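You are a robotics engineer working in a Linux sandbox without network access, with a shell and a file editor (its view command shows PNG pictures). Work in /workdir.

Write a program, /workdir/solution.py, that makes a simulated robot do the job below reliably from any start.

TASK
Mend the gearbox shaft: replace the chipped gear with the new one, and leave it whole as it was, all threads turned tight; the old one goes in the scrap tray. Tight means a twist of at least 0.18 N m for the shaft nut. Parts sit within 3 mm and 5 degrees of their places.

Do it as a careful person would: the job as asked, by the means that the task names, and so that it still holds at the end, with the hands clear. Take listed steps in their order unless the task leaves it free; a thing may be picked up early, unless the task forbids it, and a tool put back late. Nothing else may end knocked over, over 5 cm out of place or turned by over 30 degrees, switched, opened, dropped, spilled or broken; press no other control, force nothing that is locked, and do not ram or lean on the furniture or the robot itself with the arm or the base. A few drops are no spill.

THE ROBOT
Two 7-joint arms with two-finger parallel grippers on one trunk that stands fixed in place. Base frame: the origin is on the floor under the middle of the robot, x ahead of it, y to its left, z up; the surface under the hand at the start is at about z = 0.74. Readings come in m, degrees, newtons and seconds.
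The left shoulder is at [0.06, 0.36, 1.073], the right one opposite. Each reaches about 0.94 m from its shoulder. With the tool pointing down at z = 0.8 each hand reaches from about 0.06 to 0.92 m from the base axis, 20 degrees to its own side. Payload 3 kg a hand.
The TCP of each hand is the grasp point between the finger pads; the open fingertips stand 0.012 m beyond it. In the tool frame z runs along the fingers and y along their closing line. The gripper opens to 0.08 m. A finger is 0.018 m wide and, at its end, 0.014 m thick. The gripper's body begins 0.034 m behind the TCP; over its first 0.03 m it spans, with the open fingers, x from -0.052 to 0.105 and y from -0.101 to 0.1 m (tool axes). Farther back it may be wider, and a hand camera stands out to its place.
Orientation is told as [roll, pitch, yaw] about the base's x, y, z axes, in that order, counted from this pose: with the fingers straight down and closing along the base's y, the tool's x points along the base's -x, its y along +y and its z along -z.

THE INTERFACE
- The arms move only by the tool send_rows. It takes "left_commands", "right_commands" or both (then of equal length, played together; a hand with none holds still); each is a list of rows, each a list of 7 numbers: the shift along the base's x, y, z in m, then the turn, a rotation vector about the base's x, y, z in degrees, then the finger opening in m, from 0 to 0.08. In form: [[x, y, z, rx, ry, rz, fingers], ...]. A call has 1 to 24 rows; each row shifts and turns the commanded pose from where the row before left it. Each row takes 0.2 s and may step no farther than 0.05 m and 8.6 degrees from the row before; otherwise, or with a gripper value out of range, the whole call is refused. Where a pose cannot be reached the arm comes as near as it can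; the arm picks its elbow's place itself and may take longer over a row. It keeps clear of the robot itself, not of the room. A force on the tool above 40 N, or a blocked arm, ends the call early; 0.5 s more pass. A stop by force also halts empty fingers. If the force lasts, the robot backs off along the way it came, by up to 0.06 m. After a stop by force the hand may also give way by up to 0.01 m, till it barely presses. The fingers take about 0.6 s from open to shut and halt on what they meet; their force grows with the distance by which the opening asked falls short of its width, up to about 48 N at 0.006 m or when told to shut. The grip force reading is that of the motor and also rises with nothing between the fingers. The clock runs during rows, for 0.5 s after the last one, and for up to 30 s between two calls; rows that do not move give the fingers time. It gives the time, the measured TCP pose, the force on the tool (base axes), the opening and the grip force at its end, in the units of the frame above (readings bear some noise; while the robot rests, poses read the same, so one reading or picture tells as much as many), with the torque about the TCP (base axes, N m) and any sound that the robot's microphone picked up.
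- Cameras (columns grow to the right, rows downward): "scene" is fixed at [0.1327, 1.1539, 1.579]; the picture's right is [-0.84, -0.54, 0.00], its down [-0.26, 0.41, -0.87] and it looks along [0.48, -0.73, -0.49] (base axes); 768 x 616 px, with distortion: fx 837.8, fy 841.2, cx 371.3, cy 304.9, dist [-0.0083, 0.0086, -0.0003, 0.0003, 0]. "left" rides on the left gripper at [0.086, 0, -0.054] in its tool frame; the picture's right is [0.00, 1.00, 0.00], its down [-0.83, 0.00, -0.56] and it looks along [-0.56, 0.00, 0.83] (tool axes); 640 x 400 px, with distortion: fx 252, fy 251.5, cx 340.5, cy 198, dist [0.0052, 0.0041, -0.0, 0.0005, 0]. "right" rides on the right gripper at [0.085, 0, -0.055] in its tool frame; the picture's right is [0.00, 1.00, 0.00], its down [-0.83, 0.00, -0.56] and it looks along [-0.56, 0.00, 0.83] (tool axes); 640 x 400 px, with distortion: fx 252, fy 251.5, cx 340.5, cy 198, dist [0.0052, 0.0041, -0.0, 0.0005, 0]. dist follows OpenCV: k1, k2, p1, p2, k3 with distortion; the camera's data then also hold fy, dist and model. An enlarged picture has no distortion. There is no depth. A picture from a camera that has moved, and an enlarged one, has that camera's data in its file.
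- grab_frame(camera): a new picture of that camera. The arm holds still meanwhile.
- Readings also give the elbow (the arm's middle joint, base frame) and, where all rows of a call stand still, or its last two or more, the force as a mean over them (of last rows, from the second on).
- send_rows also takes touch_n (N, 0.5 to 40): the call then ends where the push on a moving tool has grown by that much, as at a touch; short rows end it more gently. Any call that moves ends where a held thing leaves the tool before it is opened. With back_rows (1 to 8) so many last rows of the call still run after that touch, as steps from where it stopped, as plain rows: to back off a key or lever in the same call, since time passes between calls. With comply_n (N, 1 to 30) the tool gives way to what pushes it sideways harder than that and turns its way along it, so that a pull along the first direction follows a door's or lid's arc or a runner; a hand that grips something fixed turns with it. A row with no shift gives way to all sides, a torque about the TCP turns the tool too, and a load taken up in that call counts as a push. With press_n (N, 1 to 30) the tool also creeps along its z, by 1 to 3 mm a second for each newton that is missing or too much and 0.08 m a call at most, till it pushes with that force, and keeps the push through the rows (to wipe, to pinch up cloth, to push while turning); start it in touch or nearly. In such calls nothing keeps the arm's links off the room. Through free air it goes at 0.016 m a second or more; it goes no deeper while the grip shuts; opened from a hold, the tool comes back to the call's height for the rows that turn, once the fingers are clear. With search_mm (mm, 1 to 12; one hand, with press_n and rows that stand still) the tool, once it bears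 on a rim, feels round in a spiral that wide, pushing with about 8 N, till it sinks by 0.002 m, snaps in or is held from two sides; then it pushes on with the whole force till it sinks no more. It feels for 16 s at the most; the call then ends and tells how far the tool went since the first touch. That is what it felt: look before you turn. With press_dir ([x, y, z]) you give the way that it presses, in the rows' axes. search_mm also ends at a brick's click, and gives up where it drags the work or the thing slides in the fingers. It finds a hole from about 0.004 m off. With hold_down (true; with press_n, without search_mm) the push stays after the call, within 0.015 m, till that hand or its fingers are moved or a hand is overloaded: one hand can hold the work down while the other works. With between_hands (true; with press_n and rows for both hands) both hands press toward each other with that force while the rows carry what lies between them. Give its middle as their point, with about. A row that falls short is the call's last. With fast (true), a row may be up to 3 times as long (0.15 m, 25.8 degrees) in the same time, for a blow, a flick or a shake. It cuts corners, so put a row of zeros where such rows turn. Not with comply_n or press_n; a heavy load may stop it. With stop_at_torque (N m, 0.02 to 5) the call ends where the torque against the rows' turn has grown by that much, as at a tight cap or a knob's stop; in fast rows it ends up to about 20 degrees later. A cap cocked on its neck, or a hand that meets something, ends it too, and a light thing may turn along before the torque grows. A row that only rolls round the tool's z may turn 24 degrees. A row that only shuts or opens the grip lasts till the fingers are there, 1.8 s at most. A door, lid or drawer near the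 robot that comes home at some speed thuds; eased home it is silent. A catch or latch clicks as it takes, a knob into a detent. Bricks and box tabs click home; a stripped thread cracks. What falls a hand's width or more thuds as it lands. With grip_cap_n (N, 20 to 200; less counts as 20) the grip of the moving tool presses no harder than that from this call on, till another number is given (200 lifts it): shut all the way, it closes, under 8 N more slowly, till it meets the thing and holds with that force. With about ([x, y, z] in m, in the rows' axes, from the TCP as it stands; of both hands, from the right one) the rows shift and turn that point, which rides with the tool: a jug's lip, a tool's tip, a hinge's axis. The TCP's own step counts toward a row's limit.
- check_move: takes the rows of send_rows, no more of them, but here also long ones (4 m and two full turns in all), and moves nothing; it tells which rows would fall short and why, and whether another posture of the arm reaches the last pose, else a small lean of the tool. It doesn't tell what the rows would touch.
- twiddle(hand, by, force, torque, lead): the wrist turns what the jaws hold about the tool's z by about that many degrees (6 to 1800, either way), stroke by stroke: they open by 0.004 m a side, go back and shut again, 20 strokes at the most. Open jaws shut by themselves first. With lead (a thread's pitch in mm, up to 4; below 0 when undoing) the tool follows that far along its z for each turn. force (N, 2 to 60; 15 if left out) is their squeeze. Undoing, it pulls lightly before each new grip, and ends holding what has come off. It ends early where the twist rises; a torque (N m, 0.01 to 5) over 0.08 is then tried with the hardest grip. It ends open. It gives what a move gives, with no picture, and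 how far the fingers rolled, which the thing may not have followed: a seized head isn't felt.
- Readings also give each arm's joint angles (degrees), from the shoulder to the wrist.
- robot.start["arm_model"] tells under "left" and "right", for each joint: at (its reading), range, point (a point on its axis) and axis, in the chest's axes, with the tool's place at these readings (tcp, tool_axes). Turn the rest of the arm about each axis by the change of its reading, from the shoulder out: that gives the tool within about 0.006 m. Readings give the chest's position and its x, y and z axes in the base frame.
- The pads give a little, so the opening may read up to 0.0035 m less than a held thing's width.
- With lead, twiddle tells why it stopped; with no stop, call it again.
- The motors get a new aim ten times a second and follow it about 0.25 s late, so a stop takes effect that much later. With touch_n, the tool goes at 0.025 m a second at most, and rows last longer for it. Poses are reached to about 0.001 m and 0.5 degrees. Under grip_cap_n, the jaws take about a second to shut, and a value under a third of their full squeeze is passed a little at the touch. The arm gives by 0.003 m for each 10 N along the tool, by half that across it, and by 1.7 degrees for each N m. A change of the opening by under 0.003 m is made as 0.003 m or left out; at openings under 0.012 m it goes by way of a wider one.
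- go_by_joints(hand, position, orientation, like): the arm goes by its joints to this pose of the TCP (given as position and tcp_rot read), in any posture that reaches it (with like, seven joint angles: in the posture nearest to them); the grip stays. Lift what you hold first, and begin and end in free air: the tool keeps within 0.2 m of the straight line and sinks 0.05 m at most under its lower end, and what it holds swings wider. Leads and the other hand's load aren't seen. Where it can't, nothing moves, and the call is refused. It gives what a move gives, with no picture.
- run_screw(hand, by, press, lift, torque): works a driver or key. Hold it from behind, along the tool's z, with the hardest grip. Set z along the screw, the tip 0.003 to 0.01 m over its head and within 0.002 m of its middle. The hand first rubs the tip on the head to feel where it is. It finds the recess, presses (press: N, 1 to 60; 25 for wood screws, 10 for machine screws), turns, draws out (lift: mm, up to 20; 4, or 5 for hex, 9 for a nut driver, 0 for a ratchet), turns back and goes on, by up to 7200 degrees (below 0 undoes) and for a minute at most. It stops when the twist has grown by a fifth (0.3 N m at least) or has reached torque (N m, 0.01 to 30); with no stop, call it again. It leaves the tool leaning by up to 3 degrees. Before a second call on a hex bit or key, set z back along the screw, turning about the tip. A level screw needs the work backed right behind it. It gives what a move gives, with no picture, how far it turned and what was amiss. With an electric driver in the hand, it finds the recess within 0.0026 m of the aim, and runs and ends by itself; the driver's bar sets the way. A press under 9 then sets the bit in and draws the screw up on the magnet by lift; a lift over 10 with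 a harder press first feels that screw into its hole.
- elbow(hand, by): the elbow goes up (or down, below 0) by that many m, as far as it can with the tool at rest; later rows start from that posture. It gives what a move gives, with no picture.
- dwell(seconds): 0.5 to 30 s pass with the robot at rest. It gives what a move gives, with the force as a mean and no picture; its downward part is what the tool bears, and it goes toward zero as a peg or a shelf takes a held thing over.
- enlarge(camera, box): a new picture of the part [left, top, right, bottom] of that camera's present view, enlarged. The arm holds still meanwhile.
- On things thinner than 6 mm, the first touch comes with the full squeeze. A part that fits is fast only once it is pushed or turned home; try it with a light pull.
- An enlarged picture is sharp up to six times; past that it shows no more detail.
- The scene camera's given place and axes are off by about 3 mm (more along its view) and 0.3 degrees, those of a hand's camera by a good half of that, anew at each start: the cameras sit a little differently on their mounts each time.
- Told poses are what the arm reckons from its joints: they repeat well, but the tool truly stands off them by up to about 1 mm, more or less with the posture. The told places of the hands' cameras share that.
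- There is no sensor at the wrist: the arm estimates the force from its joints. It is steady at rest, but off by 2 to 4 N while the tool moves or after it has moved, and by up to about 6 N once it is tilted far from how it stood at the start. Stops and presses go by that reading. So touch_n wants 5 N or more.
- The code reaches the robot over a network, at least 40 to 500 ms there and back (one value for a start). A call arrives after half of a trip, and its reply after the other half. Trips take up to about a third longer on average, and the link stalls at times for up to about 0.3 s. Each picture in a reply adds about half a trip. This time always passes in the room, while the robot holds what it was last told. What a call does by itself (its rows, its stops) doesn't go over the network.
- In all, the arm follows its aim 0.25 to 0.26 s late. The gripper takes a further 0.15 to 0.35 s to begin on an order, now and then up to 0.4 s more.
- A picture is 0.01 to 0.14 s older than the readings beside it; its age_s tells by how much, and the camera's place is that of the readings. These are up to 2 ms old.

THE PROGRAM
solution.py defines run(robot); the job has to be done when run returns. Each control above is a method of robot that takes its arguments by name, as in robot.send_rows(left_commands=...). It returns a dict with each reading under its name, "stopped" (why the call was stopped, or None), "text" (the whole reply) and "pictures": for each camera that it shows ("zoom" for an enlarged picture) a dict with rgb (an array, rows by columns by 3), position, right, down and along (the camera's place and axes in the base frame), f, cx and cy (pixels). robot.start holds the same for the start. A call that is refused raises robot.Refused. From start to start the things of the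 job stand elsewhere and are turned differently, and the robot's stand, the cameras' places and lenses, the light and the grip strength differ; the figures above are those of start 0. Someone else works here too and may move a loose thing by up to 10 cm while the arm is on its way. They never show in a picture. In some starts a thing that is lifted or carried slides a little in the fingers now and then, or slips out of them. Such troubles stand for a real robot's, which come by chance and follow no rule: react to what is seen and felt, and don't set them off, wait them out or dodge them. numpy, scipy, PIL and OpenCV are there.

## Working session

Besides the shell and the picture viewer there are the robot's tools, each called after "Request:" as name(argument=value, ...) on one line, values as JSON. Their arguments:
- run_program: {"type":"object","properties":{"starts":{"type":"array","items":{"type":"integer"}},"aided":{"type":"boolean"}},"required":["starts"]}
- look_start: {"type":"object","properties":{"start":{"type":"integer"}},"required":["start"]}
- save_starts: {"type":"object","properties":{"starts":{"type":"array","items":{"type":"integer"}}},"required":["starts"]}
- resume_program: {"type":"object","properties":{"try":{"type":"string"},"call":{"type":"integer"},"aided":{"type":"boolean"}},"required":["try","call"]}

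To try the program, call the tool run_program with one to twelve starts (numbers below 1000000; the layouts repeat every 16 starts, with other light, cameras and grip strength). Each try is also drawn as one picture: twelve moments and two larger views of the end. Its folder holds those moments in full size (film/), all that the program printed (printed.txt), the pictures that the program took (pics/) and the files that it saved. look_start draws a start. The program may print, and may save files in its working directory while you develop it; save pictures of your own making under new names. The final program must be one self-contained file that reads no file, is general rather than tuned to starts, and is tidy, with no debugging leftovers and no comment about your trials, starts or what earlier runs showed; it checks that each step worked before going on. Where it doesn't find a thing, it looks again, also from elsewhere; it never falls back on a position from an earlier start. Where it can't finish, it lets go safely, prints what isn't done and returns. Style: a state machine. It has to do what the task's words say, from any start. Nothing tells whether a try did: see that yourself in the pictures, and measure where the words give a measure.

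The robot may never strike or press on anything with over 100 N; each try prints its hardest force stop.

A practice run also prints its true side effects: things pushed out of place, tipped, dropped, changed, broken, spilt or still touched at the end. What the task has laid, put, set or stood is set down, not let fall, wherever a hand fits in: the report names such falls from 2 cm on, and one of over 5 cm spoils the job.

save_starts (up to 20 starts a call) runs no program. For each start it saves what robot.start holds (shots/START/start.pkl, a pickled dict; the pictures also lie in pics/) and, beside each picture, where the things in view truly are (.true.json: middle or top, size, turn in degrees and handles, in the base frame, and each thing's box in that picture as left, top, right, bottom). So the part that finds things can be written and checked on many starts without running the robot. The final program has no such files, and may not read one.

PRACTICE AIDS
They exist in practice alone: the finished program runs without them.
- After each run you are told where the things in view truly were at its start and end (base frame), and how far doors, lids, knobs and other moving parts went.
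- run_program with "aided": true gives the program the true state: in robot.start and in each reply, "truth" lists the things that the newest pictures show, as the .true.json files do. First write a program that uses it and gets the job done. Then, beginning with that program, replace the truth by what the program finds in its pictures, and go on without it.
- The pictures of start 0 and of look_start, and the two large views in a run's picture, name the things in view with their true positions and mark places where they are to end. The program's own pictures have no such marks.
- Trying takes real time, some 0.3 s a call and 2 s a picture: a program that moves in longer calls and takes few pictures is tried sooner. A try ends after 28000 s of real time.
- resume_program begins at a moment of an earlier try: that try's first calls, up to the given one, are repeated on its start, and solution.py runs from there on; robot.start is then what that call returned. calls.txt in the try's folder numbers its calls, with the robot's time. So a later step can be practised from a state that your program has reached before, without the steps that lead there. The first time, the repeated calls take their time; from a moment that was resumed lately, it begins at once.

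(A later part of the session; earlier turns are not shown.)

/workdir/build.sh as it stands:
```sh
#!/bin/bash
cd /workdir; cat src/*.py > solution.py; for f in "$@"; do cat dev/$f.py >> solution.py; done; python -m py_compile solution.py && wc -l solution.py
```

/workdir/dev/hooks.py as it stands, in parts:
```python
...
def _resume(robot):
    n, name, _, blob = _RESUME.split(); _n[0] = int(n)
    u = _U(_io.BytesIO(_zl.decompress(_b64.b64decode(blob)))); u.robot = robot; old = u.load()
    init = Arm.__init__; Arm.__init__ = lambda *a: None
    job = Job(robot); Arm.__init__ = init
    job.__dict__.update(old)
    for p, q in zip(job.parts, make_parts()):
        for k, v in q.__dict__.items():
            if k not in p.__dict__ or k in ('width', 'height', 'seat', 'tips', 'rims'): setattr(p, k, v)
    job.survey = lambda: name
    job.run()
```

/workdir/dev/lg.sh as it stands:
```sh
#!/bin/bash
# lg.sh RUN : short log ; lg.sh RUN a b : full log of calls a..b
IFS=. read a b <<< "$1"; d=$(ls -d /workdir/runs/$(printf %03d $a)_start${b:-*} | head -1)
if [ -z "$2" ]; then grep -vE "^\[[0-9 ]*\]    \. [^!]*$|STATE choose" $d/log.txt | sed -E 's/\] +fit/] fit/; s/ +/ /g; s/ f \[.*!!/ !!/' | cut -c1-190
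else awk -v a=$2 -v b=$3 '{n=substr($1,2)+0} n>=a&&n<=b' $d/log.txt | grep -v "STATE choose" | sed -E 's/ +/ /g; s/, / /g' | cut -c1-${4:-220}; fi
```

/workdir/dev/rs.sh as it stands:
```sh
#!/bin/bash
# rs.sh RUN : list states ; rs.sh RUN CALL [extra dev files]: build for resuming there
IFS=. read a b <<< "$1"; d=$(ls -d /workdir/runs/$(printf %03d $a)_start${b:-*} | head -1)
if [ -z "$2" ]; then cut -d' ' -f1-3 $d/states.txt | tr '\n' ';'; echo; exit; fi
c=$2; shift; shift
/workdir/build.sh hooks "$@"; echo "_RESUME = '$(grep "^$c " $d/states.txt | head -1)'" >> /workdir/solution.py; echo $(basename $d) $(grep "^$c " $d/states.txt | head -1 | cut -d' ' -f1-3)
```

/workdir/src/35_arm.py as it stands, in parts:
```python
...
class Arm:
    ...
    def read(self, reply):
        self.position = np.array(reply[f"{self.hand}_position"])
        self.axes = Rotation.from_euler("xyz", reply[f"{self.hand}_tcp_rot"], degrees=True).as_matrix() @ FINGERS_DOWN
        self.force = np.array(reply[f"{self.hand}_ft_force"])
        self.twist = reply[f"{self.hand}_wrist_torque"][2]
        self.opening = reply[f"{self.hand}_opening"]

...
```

Request:
run_program(starts=[0,9,2,14], aided=true)

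```text
start 0: the program crashed; ended at 310 s after 161 calls; force stops 0; side effects: none; picture: runs/020_start0/film.png
truly, at the start (base frame, m): large gear middle [0.77, 0.17, 0.778], turned -90.0 degrees; synchro hub middle [0.77, 0.17, 0.795], turned -90.0 degrees; brass synchro ring middle [0.77, 0.17, 0.805], turned -90.0 degrees; new gear middle [0.766, 0.011, 0.751], turned -121.0 degrees; black spacer middle [0.77, 0.17, 0.831], turned -90.0 degrees; small gear middle [0.77, 0.17, 0.849], turned -90.0 degrees; synchro hub middle [0.77, 0.17, 0.866], turned -90.0 degrees; ball bearing middle [0.77, 0.17, 0.88], turned -90.0 degrees; shaft nut middle [0.77, 0.17, 0.895], turned -90.0 degrees; chipped gear middle [0.77, 0.17, 0.813], turned -90.0 degrees; scrap tray top [0.82, -0.13, 0.744], turned -90.0 degrees; scrap tray middle [0.82, -0.13, 0.755], turned -90.0 degrees
truly, at the end (base frame, m): large gear middle [0.77, 0.17, 0.778], turned -90.0 degrees; synchro hub middle [0.77, 0.17, 0.795], turned -90.0 degrees; brass synchro ring middle [0.77, 0.17, 0.805], turned -90.0 degrees; new gear middle [0.766, 0.011, 0.751], turned -121.0 degrees; black spacer middle [0.71, 0.309, 0.747], turned -79.0 degrees; small gear middle [0.695, 0.55, 0.751], turned -59.0 degrees; brass synchro ring middle [0.695, 0.55, 0.758], turned -59.0 degrees; synchro hub middle [0.799, 0.564, 0.749], turned -57.0 degrees; ball bearing middle [0.74, 0.655, 0.747], turned -51.0 degrees; shaft nut middle [0.755, 0.459, 0.746], turned 48.0 degrees; chipped gear middle [0.665, 0.054, 0.751], turned -102.0 degrees; scrap tray top [0.82, -0.13, 0.744], turned -90.0 degrees; scrap tray middle [0.82, -0.13, 0.755], turned -90.0 degrees; leaflet middle [0.95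, 0.354, 0.873], turned -92.0 degrees
calls 161 sim 310 real 319
Traceback (most recent call last):
  File "solution.py", line 1184, in run
    try: (_resume if _RESUME else _run)(_Spy(robot))
         ~~~~~~~~~~~~~~~~~~~~~~~~~~~~~~^^^^^^^^^^^^^
  File "solution.py", line 1137, in run
    Job(robot).run()
    ~~~~~~~~~~~~~~^^
  File "solution.py", line 586, in run
    state = getattr(self, state)()
  File "solution.py", line 1175, in g
    try: return f(self, *a, **k)
                ~^^^^^^^^^^^^^^^
  File "solution.py", line 970, in fetch
    if self.approach(grip):
       ~~~~~~~~~~~~~^^^^^^
  File "solution.py", line 986, in approach
    if not self.look_on_table(arm, part.top, 0.02):
           ~~~~~~~~~~~~~~~~~~^^^^^^^^^^^^^^^^^^^^^
TypeError: Job.look_on_table() takes 3 positional arguments but 4 were given

start 9: the program crashed; ended at 291 s after 152 calls; force stops 0; side effects: none; picture: runs/020_start9/film.png
truly, at the start (base frame, m): large gear middle [0.77, -0.03, 0.778], turned -90.0 degrees; brass synchro ring middle [0.77, -0.03, 0.785], turned -90.0 degrees; synchro hub middle [0.77, -0.03, 0.795], turned -90.0 degrees; brass synchro ring middle [0.77, -0.03, 0.805], turned -90.0 degrees; new gear middle [0.858, -0.064, 0.751], turned -120.0 degrees; black spacer middle [0.77, -0.03, 0.831], turned -90.0 degrees; small gear middle [0.77, -0.03, 0.849], turned -90.0 degrees; brass synchro ring middle [0.77, -0.03, 0.856], turned -90.0 degrees; synchro hub middle [0.77, -0.03, 0.866], turned -90.0 degrees; ball bearing middle [0.77, -0.03, 0.88], turned -90.0 degrees; shaft nut middle [0.77, -0.03, 0.895], turned -90.0 degrees; chipped gear middle [0.77, -0.03, 0.813], turned -90.0 degrees; scrap tray top [0.655, -0.175,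 0.744], turned -115.0 degrees; scrap tray middle [0.655, -0.175, 0.755], turned -115.0 degrees
truly, at the end (base frame, m): large gear middle [0.77, -0.03, 0.778], turned -90.0 degrees; brass synchro ring middle [0.77, -0.03, 0.785], turned -90.0 degrees; synchro hub middle [0.77, -0.03, 0.795], turned -90.0 degrees; brass synchro ring middle [0.77, -0.03, 0.805], turned -90.0 degrees; new gear middle [0.858, -0.064, 0.751], turned -120.0 degrees; black spacer middle [0.845, -0.231, 0.747], turned -106.0 degrees; small gear middle [0.935, -0.411, 0.751], turned -118.0 degrees; brass synchro ring middle [0.935, -0.411, 0.758], turned -118.0 degrees; ball bearing middle [0.859, -0.335, 0.747], turned -113.0 degrees; chipped gear middle [0.635, 0.04, 0.751], turned -80.0 degrees; scrap tray top [0.655, -0.175, 0.744], turned -115.0 degrees; scrap tray middle [0.655, -0.175, 0.755], turned -115.0 degrees; leaflet middle [0.902, 0.291, 0.873], turned -95.0 degrees
calls 152 sim 290 real 294
Traceback (most recent call last):
  File "solution.py", line 1184, in run
    try: (_resume if _RESUME else _run)(_Spy(robot))
         ~~~~~~~~~~~~~~~~~~~~~~~~~~~~~~^^^^^^^^^^^^^
  File "solution.py", line 1137, in run
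    Job(robot).run()
    ~~~~~~~~~~~~~~^^
  File "solution.py", line 586, in run
    state = getattr(self, state)()
  File "solution.py", line 1175, in g
    try: return f(self, *a, **k)
                ~^^^^^^^^^^^^^^^
  File "solution.py", line 970, in fetch
    if self.approach(grip):
       ~~~~~~~~~~~~~^^^^^^
  File "solution.py", line 986, in approach
    if not self.look_on_table(arm, part.top, 0.02):
           ~~~~~~~~~~~~~~~~~~^^^^^^^^^^^^^^^^^^^^^
TypeError: Job.look_on_table() takes 3 positional arguments but 4 were given

start 2: the program crashed; ended at 319 s after 162 calls; force stops 0; side effects: none; picture: runs/020_start2/film.png
truly, at the start (base frame, m): large gear middle [0.77, 0.17, 0.778], turned -90.0 degrees; synchro hub middle [0.77, 0.17, 0.795], turned -90.0 degrees; brass synchro ring middle [0.77, 0.17, 0.805], turned -90.0 degrees; new gear middle [0.628, 0.014, 0.751], turned -79.0 degrees; black spacer middle [0.77, 0.17, 0.831], turned -90.0 degrees; small gear middle [0.77, 0.17, 0.849], turned -90.0 degrees; brass synchro ring middle [0.77, 0.17, 0.856], turned -90.0 degrees; synchro hub middle [0.77, 0.17, 0.866], turned -90.0 degrees; ball bearing middle [0.77, 0.17, 0.88], turned -90.0 degrees; shaft nut middle [0.77, 0.17, 0.895], turned -90.0 degrees; chipped gear middle [0.77, 0.17, 0.813], turned -90.0 degrees; scrap tray top [0.82, -0.13, 0.744], turned -90.0 degrees
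truly, at the end (base frame, m): large gear middle [0.77, 0.17, 0.778], turned -90.0 degrees; synchro hub middle [0.77, 0.17, 0.795], turned -90.0 degrees; brass synchro ring middle [0.77, 0.17, 0.805], turned -90.0 degrees; new gear middle [0.628, 0.014, 0.751], turned -79.0 degrees; black spacer middle [0.71, 0.309, 0.747], turned -79.0 degrees; small gear middle [0.74, 0.413, 0.751], turned -70.0 degrees; brass synchro ring middle [0.74, 0.413, 0.758], turned -70.0 degrees; synchro hub middle [0.77, 0.519, 0.749], turned -58.0 degrees; ball bearing middle [0.71, 0.608, 0.747], turned -54.0 degrees; shaft nut middle [0.635, 0.518, 0.746], turned 56.0 degrees; chipped gear middle [0.679, -0.081, 0.751], turned -110.0 degrees; scrap tray top [0.82, -0.13, 0.744], turned -90.0 degrees; scrap tray middle [0.82, -0.13, 0.755], turned -90.0 degrees
truly, parts that move: top left locker door turns from 0 (shut) to 105 (open) degrees: 0 at the start, 0 to 0 on the way, 0 at the end
calls 162 sim 319 real 319
Traceback (most recent call last):
  File "solution.py", line 1184, in run
    try: (_resume if _RESUME else _run)(_Spy(robot))
         ~~~~~~~~~~~~~~~~~~~~~~~~~~~~~~^^^^^^^^^^^^^
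  File "solution.py", line 1137, in run
    Job(robot).run()
    ~~~~~~~~~~~~~~^^
  File "solution.py", line 586, in run
    state = getattr(self, state)()
  File "solution.py", line 1175, in g
    try: return f(self, *a, **k)
                ~^^^^^^^^^^^^^^^
  File "solution.py", line 970, in fetch
    if self.approach(grip):
       ~~~~~~~~~~~~~^^^^^^
  File "solution.py", line 986, in approach
    if not self.look_on_table(arm, part.top, 0.02):
           ~~~~~~~~~~~~~~~~~~^^^^^^^^^^^^^^^^^^^^^
TypeError: Job.look_on_table() takes 3 positional arguments but 4 were given

start 14: the program crashed; ended at 394 s after 208 calls; force stops 0; side effects: none; picture: runs/020_start14/film.png
truly, at the start (base frame, m): large gear middle [0.82, 0.12, 0.778], turned -90.0 degrees; synchro hub middle [0.82, 0.12, 0.795], turned -90.0 degrees; brass synchro ring middle [0.82, 0.12, 0.805], turned -90.0 degrees; new gear middle [0.682, -0.118, 0.751], turned 41.0 degrees; black spacer middle [0.82, 0.12, 0.831], turned -90.0 degrees; small gear middle [0.82, 0.12, 0.849], turned -90.0 degrees; synchro hub middle [0.82, 0.12, 0.866], turned -90.0 degrees; ball bearing middle [0.82, 0.12, 0.88], turned -90.0 degrees; shaft nut middle [0.82, 0.12, 0.895], turned -90.0 degrees; chipped gear middle [0.82, 0.12, 0.813], turned -90.0 degrees; scrap tray top [0.825, -0.081, 0.744], turned -96.0 degrees
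truly, at the end (base frame, m): 
park: the arm stopped on its way
pull_off: the ball bearing is not in the fingers
pull_off: the ball bearing is not in the fingers
pull_off: the ball bearing is not in the fingers
calls 208 sim 394 real 383
Traceback (most recent call last):
  File "solution.py", line 1184, in run
    try: (_resume if _RESUME else _run)(_Spy(robot))
         ~~~~~~~~~~~~~~~~~~~~~~~~~~~~~~^^^^^^^^^^^^^
  File "solution.py", line 1137, in run
    Job(robot).run()
    ~~~~~~~~~~~~~~^^
  File "solution.py", line 586, in run
    state = getattr(self, state)()
  File "solution.py", line 1175, in g
    try: return f(self, *a, **k)
                ~^^^^^^^^^^^^^^^
  File "solution.py", line 970, in fetch
    if self.approach(grip):
       ~~~~~~~~~~~~~^^^^^^
  File "solution.py", line 986, in approach
    if not self.look_on_table(arm, part.top, 0.02):
           ~~~~~~~~~~~~~~~~~~^^^^^^^^^^^^^^^^^^^^^
TypeError: Job.look_on_table() takes 3 positional arguments but 4 were given
```

```bash
cd /workdir; sed -i 's/self.look_on_table(arm, part.top, 0.02)/self.look_on_table(arm, part.top)/' src/40_job.py
cat > dev/lint.py <<'E'
import ast,glob,builtins,symtable
src=''.join(open(f).read() for f in sorted(glob.glob('/workdir/src/*.py')));T=ast.parse(src);D={};attrs=set()
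for n in ast.walk(T):
    if isinstance(n,ast.FunctionDef):D.setdefault(n.name,[]).append(n)
    if isinstance(n,ast.Attribute) and isinstance(n.ctx,ast.Store):attrs.add(n.attr)
    if isinstance(n,ast.ClassDef):
        for b in n.body:
            for t in ast.walk(b) if isinstance(b,(ast.Assign,ast.AnnAssign)) else ():
                if isinstance(t,ast.Name):attrs.add(t.id)
used=set()
for n in ast.walk(T):
    if isinstance(n,ast.Name) and isinstance(n.ctx,ast.Load):used.add(n.id)
    if isinstance(n,ast.Constant) and isinstance(n.value,str):used.add(n.value)
    if isinstance(n,ast.Attribute) and isinstance(n.ctx,ast.Load):
        used.add(n.attr)
        if ast.unparse(n.value) in('self','arm','part','grip','held','seen','view','self.part','self.held','self.main','nut','self.table') and n.attr not in attrs|set(D):print('no attr',n.lineno,ast.unparse(n))
    if isinstance(n,ast.Call):
        name=getattr(n.func,'attr',getattr(n.func,'id',None))
        if name in D and not ast.unparse(n.func).startswith(('np.','cv2.','ndimage.')) and not any(isinstance(a,ast.Starred) for a in n.args):
            def ok(f):
                A=[a.arg for a in f.args.args if a.arg!='self'];K=[k.arg for k in n.keywords if k.arg]
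                return (len(n.args)<=len(A) or f.args.vararg) and all(k in A[len(n.args):] or f.args.kwarg for k in K) and all(a in K for a in A[len(n.args):len(A)-len(f.args.defaults)])
            if not any(map(ok,D[name])):print('arity',n.lineno,ast.unparse(n))
S=symtable.symtable(src,'s','exec');G={s.get_name() for s in S.get_symbols() if s.is_assigned() or s.is_imported()}|set(dir(builtins))
def walk(t):
    for s in t.get_symbols():
        if s.is_global() and s.get_name() not in G:print('undefined',t.get_name(),s.get_name())
    for c in t.get_children():walk(c)
walk(S)
un=[k for k in list(D)+list(attrs)+list(G-set(dir(builtins))) if k not in used and k!='__init__']
if un:print('unused',un)
for i,l in enumerate(src.split('\n')):
    if len(l)>120:print('long',i+1,len(l))
E
sed -i 's|python -m py_compile|python dev/lint.py; python -m py_compile|' build.sh
dev/lg.sh 20.14 | awk '/STATE park/{p=1} p' | head -32; dev/rs.sh 20.0 | tail -c 200
```

```text
[85 166] STATE park shaft nut
[86 171] . l 24 d [-57.2 224. 7.3] -164.0 p [0.7706 0.3251 0.9378] !! heard: thud stopped in row 22 (left hand): the held thing left the tool; the commanded pose is now the measured one
[86 171] SETBACK the arm stopped on its way
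[86 171] STATE recover shaft nut
[88 174] STATE search shaft nut
[90 178] fit #18 shaft nut [0.651 0.2241 0.7794] moved [-119.6 -101. 16.4] yaw 4.6 sup 0.14/0.05 
[90 178] fit #18 shaft nut [0.666 0.4349 0.7958] moved [-104.6 109.8 32.8] yaw 49.7 sup 0.08/0.00 
[90 178] fit #18 shaft nut [0.7479 0.4458 0.7696] moved [-22.7 120.7 6.6] yaw 39.1 sup 0.07/0.02 
[92 183] fit #19 shaft nut [0.7432 0.475 0.7369] moved [-116.8 75. -26.1] yaw 37.4 sup 0.21/0.09 
[93 183] fit #20 shaft nut [0.7464 0.4721 0.7514] moved [ -4.1 1.8 -11.6] yaw 38.0 sup 0.74/0.61 
[93 183] STATE pull_off ball bearing
[98 194] . l 10 d [ 0. 0. 47.6] 0.0 p [0.8157 0.12 0.9255] !! stopped in row 7 (left hand): the held thing left the tool; the commanded pose is now the measured one
[98 194] SETBACK the ball bearing is not in the fingers
[98 194] STATE recover ball bearing
[102 202] . l 18 d [ 0. 0. -53.] 0.0 p [0.8159 0.1198 0.9042] !! stopped in row 16 (left hand): the force on the tool changed by as much as was asked; the commanded pose now lies on the row'
[103 203] . l 6 d [ 0. 0. -17.2] 0.0 p [0.8157 0.12 0.9042] !! stopped in row 3 (left hand): the force on the tool changed by as much as was asked; the commanded pose now lies on the row's l
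[104 204] STATE pull_off ball bearing
[109 213] . l 10 d [ 0. 0. 45.4] 0.0 p [0.8167 0.1196 0.93 ] !! stopped in row 8 (left hand): the held thing left the tool; the commanded pose is now the measured one
[109 213] SETBACK the ball bearing is not in the fingers
[109 213] STATE recover ball bearing
[113 220] . l 18 d [ 0. 0. -53.] 0.0 p [0.8168 0.1202 0.9139] !! stopped in row 12 (left hand): the force on the tool changed by as much as was asked; the commanded pose now lies on the row'
[114 222] . l 9 d [ 0. 0. -26.9] 0.0 p [0.8172 0.1192 0.9101] !! stopped in row 5 (left hand): the force on the tool changed by as much as was asked; the commanded pose now lies on the row's
[115 223] . l 8 d [ 0. 0. -23.1] 0.0 p [0.8175 0.1197 0.9101] !! stopped in row 3 (left hand): the force on the tool changed by as much as was asked; the commanded pose now lies on the row's
[116 224] STATE pull_off ball bearing
[122 233] . l 8 d [ 0. 0. 39.2] 0.0 p [0.8159 0.1209 0.9378] !! stopped in row 8 (left hand): the held thing left the tool; the commanded pose is now the measured one
[122 233] SETBACK the ball bearing is not in the fingers
[122 233] STATE recover ball bearing
[126 239] . l 18 d [ 0. 0. -53.] 0.0 p [0.8167 0.1202 0.915 ] !! stopped in row 11 (left hand): the force on the tool changed by as much as was asked; the commanded pose now lies on the row'
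[127 241] . l 10 d [ 0. 0. -28.] 0.0 p [0.8167 0.1199 0.9136] !! stopped in row 4 (left hand): the force on the tool changed by as much as was asked; the commanded pose now lies on the row's
[128 242] . l 9 d [ 0. 0. -26.6] 0.0 p [0.8166 0.1198 0.9121] !! stopped in row 4 (left hand): the force on the tool changed by as much as was asked; the commanded pose now lies on the row's
[129 244] . l 9 d [ 0. 0. -25.1] 0.0 p [0.8163 0.119 0.9112] !! stopped in row 4 (left hand): the force on the tool changed by as much as was asked; the commanded pose now lies on the row's 
[130 245] STATE pull_off ball bearing
;106 pull_off synchro_hub;113 park synchro_hub;120 pull_off small_gear;125 park small_gear;132 pull_off spacer;138 park spacer;145 pull_off chipped_gear;151 scrap chipped_gear;158 fetch chipped_gear;
```

```bash
cd /workdir && dev/lg.sh 20.14 95 98 150; dev/lg.sh 20.14 106 109 150; dev/lg.sh 20.14 118 122 150;  dev/lg.sh 20.14 131 143 150; for s in 0 2 9; do dev/lg.sh 20.$s 70 110 130 | grep -B2 "STATE park ball"; done; dev/rs.sh 20.0 158
```

```text
[95 188] . l 1 d [0. 0. 0.] 0.0 p [0.8148 0.1193 0.9406] f [-0.2 1.5 0.2] tz -0.23 o 0.0666 0.0 q [ 23 40 -9 95 -27 4 -143]
[96 190] . l 10 d [ 0. 0. -47.6] 0.0 p [0.8154 0.1194 0.8921] f [-1.4 2.1 1.0] tz -0.14 o 0.0666 0.1 q [ 25 46 -12 94 -28 0 -140]
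[97 192] . l 1 d [0. 0. 0.] 0.0 p [0.8154 0.1196 0.8922] f [-1.5 2.3 1.1] tz -0.2 o 0.0456 47.0 q [ 25 46 -12 94 -28 0 -140]
[98 194] . l 10 d [ 0. 0. 47.6] 0.0 p [0.8157 0.12 0.9255] f [-1.1 0.9 0.3] tz -0.16 o 0.0 35.7 q [ 24 42 -10 95 -25 2 -144] !! stopped in row 7 (left
[98 194] SETBACK the ball bearing is not in the fingers
[98 194] STATE recover ball bearing
[106 207] . l 1 d [0. 0. 0.] 0.0 p [0.8154 0.1204 0.9395] f [-0.3 2.6 -0.8] tz -0.26 o 0.0666 0.0 q [ 22 40 -8 95 -27 4 -143]
[107 209] . l 10 d [ 0. 0. -45.4] 0.0 p [0.8157 0.12 0.8951] f [-1.4 0.0 1.2] tz 0.02 o 0.0666 0.1 q [ 24 46 -11 94 -28 0 -140]
[108 211] . l 1 d [0. 0. 0.] 0.0 p [0.8157 0.1198 0.895 ] f [-1.3 0.4 1.3] tz -0.03 o 0.0449 47.4 q [ 24 46 -11 94 -28 0 -140]
[109 213] . l 10 d [ 0. 0. 45.4] 0.0 p [0.8167 0.1196 0.93 ] f [-0.5 1.2 0.9] tz -0.29 o 0.001 0.1 q [ 23 42 -9 94 -28 2 -141] !! stopped in row 8 (le
[109 213] SETBACK the ball bearing is not in the fingers
[109 213] STATE recover ball bearing
[118 226] . l 1 d [0. 0. 0.] 0.0 p [0.8164 0.1194 0.9394] f [-1.3 1.9 -0.7] tz -0.2 o 0.067 0.1 q [ 22 41 -8 95 -30 4 -140]
[119 228] . l 8 d [ 0. 0. -39.5] 0.0 p [0.8162 0.1187 0.9003] f [0.0 1.3 1.3] tz -0.12 o 0.067 0.0 q [ 24 45 -11 93 -31 0 -137]
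[120 229] . l 1 d [-0.5 1.2 0.2] 0.0 p [0.816 0.12 0.9005] f [-0.2 0.9 1.3] tz -0.1 o 0.067 0.1 q [ 24 45 -11 94 -31 0 -137]
[121 231] . l 1 d [0. 0. 0.] 0.0 p [0.8159 0.1199 0.9005] f [1.5 -1.3 1.6] tz -0.16 o 0.0449 47.2 q [ 24 45 -11 94 -31 0 -137]
[122 233] . l 8 d [ 0. 0. 39.2] 0.0 p [0.8159 0.1209 0.9378] f [-0.2 1.0 -1.5] tz -0.46 o 0.0095 0.1 q [ 22 41 -8 95 -31 3 -139] !! stopped in row 8 (
[122 233] SETBACK the ball bearing is not in the fingers
[122 233] STATE recover ball bearing
[131 246] . l 1 d [-0. 0. 0.] 0.0 p [0.816 0.1193 0.9395] f [0.1 1.2 -0.4] tz -0.17 o 0.0666 0.0 q [ 21 41 -7 94 -33 4 -138]
[132 247] . l 1 d [0. 0. 0.] 0.0 p [0.816 0.1193 0.9394] f [-0.1 1.1 -0.3] tz -0.16 o 0.0666 0.1 q [ 21 41 -7 94 -33 4 -138]
[133 249] . l 8 d [ 0. 0. -38.4] 0.0 p [0.8163 0.12 0.9012] f [-1.4 0.8 0.8] tz -0.17 o 0.0666 0.0 q [ 23 45 -10 93 -34 1 -135]
[134 251] . l 1 d [0. 0. 0.] 0.0 p [0.8162 0.12 0.9012] f [-1.5 1.0 0.7] tz -0.17 o 0.0449 46.9 q [ 23 45 -10 93 -34 1 -135]
[135 253] . l 8 d [ 0. 0. 38.4] 0.0 p [0.8163 0.1195 0.94 ] f [-0.9 1.4 -2.5] tz -0.39 o 0.0449 46.6 q [ 20 41 -6 94 -34 4 -137]
[135 253] STATE park ball bearing
[136 256] . l 8 d [-19.6 249.4 0. ] 18.0 p [0.7964 0.3682 0.9398] f [-0.3 1.0 -1.5] tz -0.28 o 0.0449 46.9 q [ 12 33 -18 109 -34 -4 -134]
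[137 257] . l 4 d [ 0. 0. -139.6] 0.0 p [0.7969 0.3682 0.8001] f [-1.7 1.4 -1.4] tz -0.32 o 0.0449 46.2 q [ 20 55 -29 102 -30 -17 -126]
[138 257] fit #21 ball bearing [0.8025 0.3697 0.7926] moved [ 1.7 0.8 -2. ] yaw 0.0 sup 0.83/0.70 
[139 258] . l 1 d [-1.7 -0.8 0. ] 0.0 p [0.7951 0.368 0.7997] f [-0.2 1.4 -1.5] tz -0.38 o 0.0449 47.4 q [ 20 54 -29 102 -30 -17 -126]
[140 261] . l 11 d [ 0. 0. -41.] 0.0 p [0.795 0.3686 0.7658] f [-1.4 1.7 -0.8] tz -0.24 o 0.0449 46.5 q [ 21 60 -30 100 -28 -19 -124] !! stopped in ro
[141 262] . l 2 d [ 0. 0. -6.3] 0.0 p [0.7952 0.3684 0.7619] f [-1.7 0.9 4.1] tz -0.02 o 0.0449 46.8 q [ 21 61 -30 99 -28 -19 -124]
[142 264] . l 2 d [0. 0. 2.4] 0.0 p [0.795 0.3686 0.7627] f [0.1 0.4 0.6] tz -0.17 o 0.067 0.1 q [ 21 60 -30 99 -28 -19 -124]
[143 266] . l 6 d [ 0. 0. 178.1] 0.0 p [0.7949 0.3688 0.9405] f [0.1 1.6 -0.1] tz -0.3 o 0.067 0.0 q [ 10 33 -17 108 -40 -3 -129]
[143 266] STATE pull_off synchro hub
[98 180] . l 1 d [0. 0. 0.] 0.0 p [0.7664 0.1707 0.8929] f [3.8 0.1 -1.5] tz 0.04 o 0.0458 48.1 q [ 32 39 -21 110 -22 -9 -142]
[99 183] . l 10 d [ 0. 0. 45.7] 0.0 p [0.7665 0.1702 0.9387] f [3.7 -0.3 -0.3] tz -0.06 o 0.0458 47.3 q [ 30 33 -19 111 -24 -4 -14
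[99 183] STATE park ball bearing
[99 188] . l 1 d [0. 0. 0.] 0.0 p [0.7672 0.1713 0.893 ] f [-1.7 -0.1 -0.8] tz 0.02 o 0.0459 44.7 q [ 29 39 -21 108 -39 -8 -127]
[100 190] . l 10 d [ 0. 0. 46.6] 0.0 p [0.7669 0.1714 0.94 ] f [-0.3 1.0 -2.2] tz -0.09 o 0.0459 44.3 q [ 24 32 -15 109 -40 -3 -13
[100 190] STATE park ball bearing
[90 162] . r 1 d [0. 0. 0.] 0.0 p [ 0.7656 -0.0305 0.8927] f [-1.2 1.3 -1.0] tz -0.13 o 0.0448 47.9 q [ -1 48 28 90 -87 17 -105]
[91 165] . r 10 d [ 0. 0. 46.7] 0.0 p [ 0.7665 -0.0305 0.9394] f [1.5 0.8 -1.5] tz -0.07 o 0.0448 46.8 q [ -4 44 31 92 -80 19 -112
[91 165] STATE park ball bearing
no attr 261 seen.sum
no attr 222 seen.all
no attr 291 seen.sum
unused ['STATES']
long 310 121
long 1008 125
1208 solution.py
020_start0 158 fetch chipped_gear
```

Request:
resume_program(try="020_start0", call=158, aided=true)

```text
start 0: the program crashed; ended at 300 s after 0 calls; force stops 0; side effects: none; picture: runs/021_start0/film.png
truly, at the start (base frame, m): large gear middle [0.77, 0.17, 0.778], turned -90.0 degrees; synchro hub middle [0.77, 0.17, 0.795], turned -90.0 degrees; brass synchro ring middle [0.77, 0.17, 0.805], turned -90.0 degrees; new gear middle [0.766, 0.011, 0.751], turned -121.0 degrees; black spacer middle [0.77, 0.17, 0.831], turned -90.0 degrees; small gear middle [0.77, 0.17, 0.849], turned -90.0 degrees; synchro hub middle [0.77, 0.17, 0.866], turned -90.0 degrees; ball bearing middle [0.77, 0.17, 0.88], turned -90.0 degrees; shaft nut middle [0.77, 0.17, 0.895], turned -90.0 degrees; chipped gear middle [0.77, 0.17, 0.813], turned -90.0 degrees; scrap tray top [0.82, -0.13, 0.744], turned -90.0 degrees; scrap tray middle [0.82, -0.13, 0.755], turned -90.0 degrees
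truly, at the end (base frame, m): large gear middle [0.77, 0.17, 0.778], turned -90.0 degrees; brass synchro ring middle [0.77, 0.17, 0.785], turned -90.0 degrees; synchro hub middle [0.77, 0.17, 0.795], turned -90.0 degrees; brass synchro ring middle [0.77, 0.17, 0.805], turned -90.0 degrees; new gear middle [0.766, 0.011, 0.751], turned -121.0 degrees; black spacer middle [0.71, 0.309, 0.747], turned -79.0 degrees; small gear middle [0.695, 0.55, 0.751], turned -59.0 degrees; brass synchro ring middle [0.695, 0.55, 0.758], turned -59.0 degrees; synchro hub middle [0.799, 0.564, 0.749], turned -57.0 degrees; ball bearing middle [0.74, 0.655, 0.747], turned -51.0 degrees; shaft nut middle [0.755, 0.459, 0.746], turned 48.0 degrees; chipped gear middle [0.665, 0.054, 0.751], turned -102.0 degrees; scrap tray top [0.82, -0.13, 0.744], turned -90.0 degrees; scrap tray middle [0.82, -0.13, 0.755], turned -90.0 degrees; leaflet middle [0.95, 0.354, 0.873], turned -92.0 degrees; top left locker door middle [0.804, -0.651, 1.357], turned to 0.0 degrees (shut 0.0, open 105.0)
truly, parts that move: top left locker door turns from 0 (shut) to 105 (open) degrees: 0 at the start, 0 to 0 on the way, 0 at the end
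calls 158 sim 0 real 0
Traceback (most recent call last):
  File "solution.py", line 1184, in run
    try: (_resume if _RESUME else _run)(_Spy(robot))
         ~~~~~~~~~~~~~~~~~~~~~~~~~~~~~~^^^^^^^^^^^^^
  File "solution.py", line 1208, in _resume
    job.run()
    ~~~~~~~^^
  File "solution.py", line 586, in run
    state = getattr(self, state)()
  File "solution.py", line 1174, in g
    if name not in ('choose', 'survey'): _dump(self, name)
                                         ~~~~~^^^^^^^^^^^^
  File "solution.py", line 1195, in _dump
    b = _io.BytesIO(); _P(b).dump(job.__dict__)
                       ~~~~~~~~~~^^^^^^^^^^^^^^
AttributeError: Can't get local object '_resume.<locals>.<lambda>'
```

```bash
cd /workdir && sed -i 's/    job.survey = lambda: name/    Job.survey = lambda self: name/' dev/hooks.py && sed -i "s/,'seen','view'/,'view'/" dev/lint.py && dev/rs.sh 20.0 158
```

```text
unused ['STATES']
long 310 121
long 1008 125
1208 solution.py
020_start0 158 fetch chipped_gear
```

Request:
resume_program(try="020_start0", call=158, aided=true)

```text
start 0: the program ran to its end; ended at 601 s after 163 calls; force stops 0; side effects: none; picture: runs/022_start0/film.png
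truly, at the start (base frame, m): large gear middle [0.77, 0.17, 0.778], turned -90.0 degrees; synchro hub middle [0.77, 0.17, 0.795], turned -90.0 degrees; brass synchro ring middle [0.77, 0.17, 0.805], turned -90.0 degrees; new gear middle [0.766, 0.011, 0.751], turned -121.0 degrees; black spacer middle [0.77, 0.17, 0.831], turned -90.0 degrees; small gear middle [0.77, 0.17, 0.849], turned -90.0 degrees; synchro hub middle [0.77, 0.17, 0.866], turned -90.0 degrees; ball bearing middle [0.77, 0.17, 0.88], turned -90.0 degrees; shaft nut middle [0.77, 0.17, 0.895], turned -90.0 degrees; chipped gear middle [0.77, 0.17, 0.813], turned -90.0 degrees; scrap tray top [0.82, -0.13, 0.744], turned -90.0 degrees; scrap tray middle [0.82, -0.13, 0.755], turned -90.0 degrees
truly, at the end (base frame, m): large gear middle [0.77, 0.17, 0.778], turned -90.0 degrees; brass synchro ring middle [0.77, 0.17, 0.785], turned -90.0 degrees; synchro hub middle [0.77, 0.17, 0.795], turned -90.0 degrees; brass synchro ring middle [0.77, 0.17, 0.805], turned -90.0 degrees; new gear middle [0.77, 0.17, 0.813], turned -111.0 degrees; black spacer middle [0.77, 0.17, 0.831], turned -90.0 degrees; small gear middle [0.77, 0.17, 0.849], turned -90.0 degrees; brass synchro ring middle [0.77, 0.17, 0.856], turned -90.0 degrees; synchro hub middle [0.77, 0.17, 0.866], turned -90.0 degrees; ball bearing middle [0.77, 0.17, 0.88], turned -90.0 degrees; shaft nut middle [0.77, 0.17, 0.895], turned -95.0 degrees; chipped gear middle [0.821, -0.129, 0.755], turned -90.0 degrees; scrap tray top [0.82, -0.13, 0.744], turned -90.0 degrees; top left locker door middle [0.804, -0.651, 1.357], turned to 0.0 degrees (shut 0.0, open 105.0)
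truly, parts that move: top left locker door turns from 0 (shut) to 105 (open) degrees: 0 at the start, 0 to 0 on the way, 0 at the end
calls 321 sim 601 real 315
```

```bash
cd /workdir && dev/lg.sh 22 | cut -c1-150 | grep -v "^\[[0-9 ]*\] STATE fetch"; dev/lg.sh 22 266 274 130;echo; dev/lg.sh 22 304 320 130
```

```text
[162 311] fit #1 chipped gear [0.6616 0.0529 0.7604] moved [-3.4 -2.1 -1.9] yaw 6.4 sup 0.75/0.75 ERR [-3.4 -1.1 -1.6] yaw -102.0 tilt 0
[167 318] STATE scrap chipped gear
[170 322] fit #2 chipped gear [ 0.8197 -0.1293 0.808 ] moved [ 0.3 -0.1 -0.5] yaw 6.4 sup 0.57/0.48 ERR [-2.3 -0.3 -2. ] yaw -90.0 tilt 0
[176 330] STATE search chipped gear
[178 331] fit #4 chipped gear [ 0.8176 -0.1315 0.7781] moved [-1.4 -1.5 5.8] yaw 3.2 sup 0.35/0.27 ERR [-3.4 -2.5 12.1] yaw -90.0 tilt 0
[179 331] fit #5 chipped gear [ 0.8184 -0.13 0.7593] moved [ 0.7 1.6 -13. ] yaw -0.0 sup 0.64/0.39 ERR [-2.6 -1. -6.7] yaw -90.0 tilt 0
[183 342] fit #6 new gear [0.7666 0.0119 0.7617] moved [ 0.7 1.2 -0.6] yaw -0.0 sup 0.95/0.89 ERR [ 0.6 0.9 -0.3] yaw -121.0 tilt 0
[187 350] STATE slide_on new gear
[190 353] fit #7 new gear [0.7704 0.1695 0.9307] moved [-0.4 -0.3 0.3] yaw 11.2 sup 0.96/0.91 ERR [ 0.4 0.5 -0.3] yaw -110.0 tilt 0
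[192 358] . l 24 d [ 0. 0. -70.7] 0.0 p [0.7664 0.1707 0.8726] !! stopped in row 22 (left hand): the force on the tool changed by as much as was asked
[193 363] . l 18 d [ 0. 0. -54.] 0.0 p [0.7667 0.1709 0.8237] !! stopped in row 18 (left hand): the force on the tool changed by as much as was asked;
[198 370] fit #8 spacer [0.7108 0.3098 0.7531] moved [ 0.8 -0.2 -0.9] yaw 0.5 sup 0.86/0.71 ERR [ 0.8 0.8 -0.9] yaw -79.0 tilt 0
[203 378] STATE slide_on spacer
[206 381] fit #9 spacer [0.7708 0.1698 0.9237] moved [ 0. 0.2 -0.1] yaw 0.0 sup 0.96/0.93 ERR [ 0.8 0.8 -0.3] yaw -90.0 tilt 0
[209 389] . l 6 d [ 0. 0. -17.8] 0.0 p [0.7666 0.1707 0.8412] !! stopped in row 6 (left hand): the force on the tool changed by as much as was asked; 
[214 397] fit #10 small gear [0.6952 0.5501 0.7621] moved [ 0.2 0.1 -0.1] yaw -0.0 sup 0.94/0.88 ERR [0.2 0.1 0.1] yaw -59.0 tilt 0
[218 405] STATE slide_on small gear
[221 409] fit #11 small gear [0.7707 0.1683 0.9307] moved [ 0.3 -0.1 -0. ] yaw 0.0 sup 0.88/0.77 ERR [ 0.7 0.3 -0.3] yaw -90.0 tilt 0
[224 417] . l 2 d [ 0. 0. -5.8] 0.0 p [0.7664 0.1709 0.855 ] !! stopped in row 2 (left hand): the force on the tool changed by as much as was asked; t
[229 425] fit #12 synchro hub [0.8 0.5647 0.7575] moved [-0. -0.3 -0.5] yaw 0.0 sup 0.84/0.82 ERR [ 1. 0.7 -0.5] yaw -57.0 tilt 0
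[233 432] STATE slide_on synchro hub
[236 436] fit #13 synchro hub [0.7708 0.1687 0.9264] moved [ 0.7 0.1 -0.4] yaw -0.0 sup 1.00/1.00 ERR [ 0.8 0.7 -0.6] yaw -86.0 tilt 1
[238 441] . l 19 d [ 0. 0. -55.6] 0.0 p [0.7663 0.1712 0.876 ] !! stopped in row 19 (left hand): the force on the tool changed by as much as was asked
[243 449] fit #14 ball bearing [0.7399 0.6556 0.7546] moved [-0.1 0.6 -0.4] yaw -0.0 sup 1.00/1.00 ERR [-0.1 0.6 -0.4] yaw -51.0 tilt 0
[248 458] STATE slide_on ball bearing
[251 462] fit #15 ball bearing [0.7712 0.1684 0.9245] moved [ 0.3 -0.2 0.3] yaw -0.0 sup 1.00/1.00 ERR [0.2 0.4 0.5] yaw -90.0 tilt 0
[255 468] STATE press ball bearing
[257 475] . l 20 d [ 0. 0. -60.] 0.0 p [0.772 0.1684 0.8996] !! stopped in row 20 (left hand): the force on the tool changed by as much as was asked; 
[260 478] fit #16 ball bearing [0.771 0.1699 0.8867] moved [ 0.8 -0.2 -3.3] yaw 0.0 sup 1.00/1.00 ERR [ 1. -0.1 -0.3] yaw -90.0 tilt 0
[263 483] fit #17 shaft nut [0.7551 0.4596 0.7527] moved [ 0.1 -0.4 -0.3] yaw 47.6 sup 0.65/0.46 ERR [ 0.1 0.6 -0.3] yaw 48.0 tilt 0
[268 491] STATE slide_on shaft nut
[272 498] fit #18 shaft nut [0.7691 0.1707 0.9212] moved [ 1. 0.1 -0.4] yaw 324.6 sup 0.71/0.59 ERR [ 0.1 0.7 -0.8] yaw -95.0 tilt 0
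[274 501] STATE screw shaft nut
[312 585] . l 11 d [ 0. 0. -1.] -240.0 p [0.7682 0.1674 0.9014] !! stopped in row 2 (left hand): the torque grew by the amount asked; the commanded po
[320 598] fit #19 shaft nut [0.7708 0.17 0.9014] moved [ 0.6 -0.1 1.2] yaw 25.1 sup 0.86/0.75 ERR [0.8 0. 0.4] yaw -95.0 tilt 0
[320 598] STATE finish shaft nut
[266 487] . l 1 d [ 1.6 -0.2 0.8] 0.0 p [0.7552 0.4592 0.7549] f [0.2 -1.2 -2.1] tz 0.03 o 0.05 0.1 q [ -20 54 14 86 -17 42 -160]
[267 490] . l 1 d [0. 0. 0.] 0.0 p [0.7552 0.4591 0.7549] f [0.2 -1.1 -2.2] tz 0.03 o 0.0294 48.4 q [ -20 54 14 86 -17 42 -160]
[268 491] . l 6 d [ 0. 0. 184.5] 0.0 p [0.7551 0.4596 0.939 ] f [2.2 -0.5 -4.1] tz 0.01 o 0.0294 47.6 q [ -23 36 19 88 -13 58 -162
[268 491] STATE slide_on shaft nut
[269 494] . l 9 d [ 13.2 -289.3 0. ] -23.0 p [0.769 0.1703 0.9398] f [2.1 0.9 -2.8] tz 0.0 o 0.0294 48.2 q [ -2 44 24 77 -18 63 -1
[270 497] . l 12 d [0. 0. 0.] 240.0 p [0.7682 0.1702 0.9388] f [2.3 -0.6 -1.7] tz 0.03 o 0.0294 47.7 q [ 26 42 -15 78 11 62 64]
[271 498] . l 4 d [ 0. 0. -16.3] 0.0 p [0.7681 0.1706 0.9233] f [0.5 -0.1 -1.2] tz 0.21 o 0.0294 47.7 q [ 26 43 -15 78 12 60 64]
[272 498] fit #18 shaft nut [0.7691 0.1707 0.9212] moved [ 1. 0.1 -0.4] yaw 324.6 sup 0.71/0.59 ERR [ 0.1 0.7 -0.8] yaw -95.0 tilt
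[273 499] . l 1 d [ 1.1 -0.6 0. ] 0.0 p [0.7693 0.1698 0.9225] f [-0.5 -0.1 -0.8] tz 0.22 o 0.0294 47.7 q [ 26 43 -15 78 12 60 64]
[274 501] . l 5 d [ 0. 0. -14.1] 0.0 p [0.77 0.1697 0.9127] f [-2.3 0.2 4.9] tz 0.18 o 0.0294 48.0 q [ 27 44 -17 78 13 60 64]
[274 501] STATE screw shaft nut

[304 569] . l 11 d [ 0. 0. -1.] -240.0 p [0.7714 0.1703 0.9022] f [9.7 -0.9 0.6] tz 0.06 o 0.0294 48.6 q [ -4 47 27 78 -23 60 -159
[305 571] . l 1 d [0. 0. 0.] 0.0 p [0.7714 0.1703 0.9022] f [1.4 -0.7 -0.6] tz 0.07 o 0.0465 0.1 q [ -4 47 27 77 -23 60 -159]
[306 574] . l 11 d [0. 0. 0.] 240.0 p [0.7691 0.1703 0.9012] f [1.2 -2.0 -0.6] tz 0.03 o 0.0465 0.1 q [ 25 44 -14 79 11 58 64]
[307 575] . l 1 d [0. 0. 0.] 0.0 p [0.7695 0.1695 0.9018] f [5.8 -3.6 -2.0] tz 0.09 o 0.0294 48.3 q [ 25 44 -14 79 11 58 65]
[308 578] . l 11 d [ 0. 0. -1.] -240.0 p [0.7711 0.1701 0.9007] f [10.5 -1.5 -0.9] tz 0.45 o 0.0294 47.9 q [ -5 48 28 78 -24 60 -1
[309 579] . l 1 d [0. 0. 0.7] 0.0 p [0.7689 0.1701 0.9018] f [0.3 -0.2 0.1] tz 0.11 o 0.0465 0.1 q [ -6 47 28 78 -24 60 -157]
[310 582] . l 11 d [0. 0. 0.] 240.0 p [0.7687 0.1701 0.9011] f [3.1 0.0 -0.5] tz -0.01 o 0.0465 0.0 q [ 24 44 -12 79 10 58 65]
[311 584] . l 1 d [0. 0. 0.] 0.0 p [0.7694 0.1693 0.9014] f [4.6 -2.1 -1.6] tz 0.0 o 0.0294 48.1 q [ 24 44 -12 78 10 58 65]
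[312 585] . l 11 d [ 0. 0. -1.] -240.0 p [0.7682 0.1674 0.9014] f [-5.8 -2.9 -1.0] tz 0.54 o 0.0294 34.5 q [ 24 44 -12 79 10 58 65
[313 585] . l 1 d [0. 0. 0.] 0.0 p [0.7682 0.1674 0.9014] f [-1.3 -4.2 -2.0] tz 0.4 o 0.0294 46.9 q [ 24 44 -12 78 10 58 64]
[314 586] . l 1 d [0. 0. 0.] -1.0 p [0.7683 0.1674 0.9014] f [-1.5 -4.1 -1.7] tz 0.67 o 0.0294 46.7 q [ 24 44 -12 78 10 58 64]
[315 587] . l 1 d [0. 0. 0.] -1.0 p [0.7683 0.1675 0.9015] f [-0.5 -4.7 -1.5] tz 0.97 o 0.0294 47.1 q [ 24 44 -12 79 9 58 64]
[316 588] . l 2 d [0. 0. 0.1] 0.0 p [0.7694 0.1693 0.9017] f [-0.3 -1.7 -1.4] tz 0.04 o 0.0504 0.1 q [ 23 44 -11 78 9 58 62]
[317 590] . l 3 d [ 0. 0. 38.5] 0.0 p [0.7694 0.1694 0.9396] f [2.2 0.8 -2.0] tz -0.01 o 0.0504 0.0 q [ 24 42 -12 77 9 62 62]
[318 595] . l 24 d [-13.6 3.2 0. ] -163.0 p [0.7552 0.1719 0.94 ] f [0.9 -0.4 -1.6] tz 0.0 o 0.0801 0.1 q [ 18 39 4 82 -35 64 -72]
[319 598] . l 11 d [-6.3 1.5 0. ] -75.0 p [0.7478 0.1732 0.9399] f [2.6 -0.9 -1.5] tz 0.06 o 0.0801 0.1 q [ 8 30 1 107 -74 3 -104]
[320 598] fit #19 shaft nut [0.7708 0.17 0.9014] moved [ 0.6 -0.1 1.2] yaw 25.1 sup 0.86/0.75 ERR [0.8 0. 0.4] yaw -95.0 tilt 0
[320 598] STATE finish shaft nut
```

View /workdir/runs/022_start0/film.png

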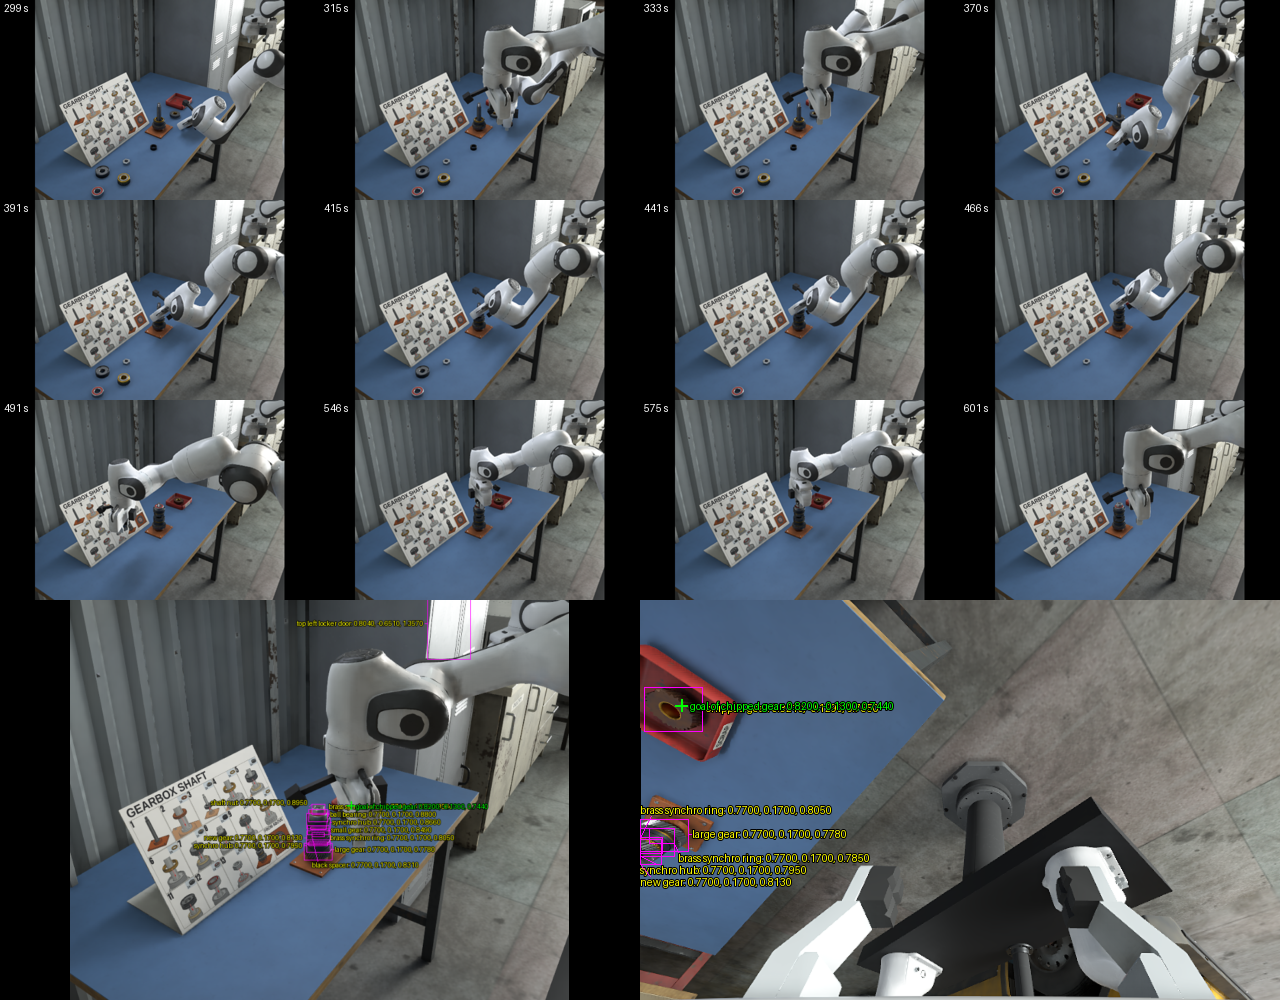

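```bash
cd /workdir && cp solution.py dev/sol_first_ok.py; cat > solution.py <<'E'
def run(robot):
    for i in range(16):
        o=robot.send_rows(left_commands=[[0,0,0.001,0,0,0,0.0]]*2)
        s=''
        if i%2:
            t=robot.enlarge(camera='left',box=[280,160,400,280])['truth']
            s=[(x['foot_top_z'],x['tilt']) for x in t if x['name']=='ball bearing']
        print(2*i+2,o['left_position'],o['left_ft_force'],o['left_opening'],o['left_grasp_force'],s,(o['stopped'] or '')[:50])
E
```

```text
(no output)
```

Request:
resume_program(try="020_start14", call=97, aided=true)

```text
start 14: the program ran to its end; ended at 209 s after 24 calls; force stops 0; side effects: none; picture: runs/023_start14/film.png
truly, at the start (base frame, m): large gear middle [0.82, 0.12, 0.778], turned -90.0 degrees; synchro hub middle [0.82, 0.12, 0.795], turned -90.0 degrees; brass synchro ring middle [0.82, 0.12, 0.805], turned -90.0 degrees; new gear middle [0.682, -0.118, 0.751], turned 41.0 degrees; black spacer middle [0.82, 0.12, 0.831], turned -90.0 degrees; small gear middle [0.82, 0.12, 0.849], turned -90.0 degrees; synchro hub middle [0.82, 0.12, 0.866], turned -90.0 degrees; ball bearing middle [0.82, 0.12, 0.88], turned -90.0 degrees; shaft nut middle [0.82, 0.12, 0.895], turned -90.0 degrees; chipped gear middle [0.82, 0.12, 0.813], turned -90.0 degrees; scrap tray top [0.825, -0.081, 0.744], turned -96.0 degrees
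truly, at the end (base frame, m): 
2 [0.8151, 0.1197, 0.8922] [-1.8, 1.8, -3.4] 0.0456 47.5  
4 [0.8152, 0.1197, 0.8922] [-3.5, 1.9, -10.0] 0.0456 46.4 [] 
6 [0.8152, 0.1197, 0.8924] [-4.0, 1.6, -15.1] 0.0456 46.2  
8 [0.8157, 0.1198, 0.898] [-5.6, 1.5, -13.3] 0.0449 43.0 [] 
10 [0.8157, 0.1198, 0.898] [-2.7, 1.7, -15.9] 0.0449 42.9  
12 [0.8158, 0.1198, 0.898] [-2.2, 2.1, -19.4] 0.0449 43.7 [] 
14 [0.8164, 0.1194, 0.9] [-1.9, 2.3, -20.0] 0.0445 42.4  
16 [0.8164, 0.1196, 0.9025] [-0.2, -0.3, -19.9] 0.0445 42.1 [] 
18 [0.8166, 0.1199, 0.9052] [-0.9, -0.9, -20.5] 0.0445 42.0  
20 [0.8172, 0.1197, 0.9061] [-1.6, 1.0, -21.1] 0.0445 41.5 [] 
22 [0.817, 0.1196, 0.9084] [1.0, 0.9, -20.9] 0.0445 41.3  
24 [0.8171, 0.1196, 0.9092] [2.0, -0.1, -22.4] 0.0445 41.2 [] 
26 [0.8157, 0.119, 0.9181] [-0.1, 0.7, 0.5] 0.0 36.2  stopped in row 1 (left hand): the held thing left 
28 [0.8153, 0.119, 0.9198] [-0.1, 1.8, -0.6] 0.0 36.8 [] 
30 [0.8156, 0.119, 0.9223] [-0.1, 1.9, -2.3] 0.0 36.5  
32 [0.8154, 0.119, 0.9245] [-0.7, 0.2, -1.0] 0.0 36.6 []
```

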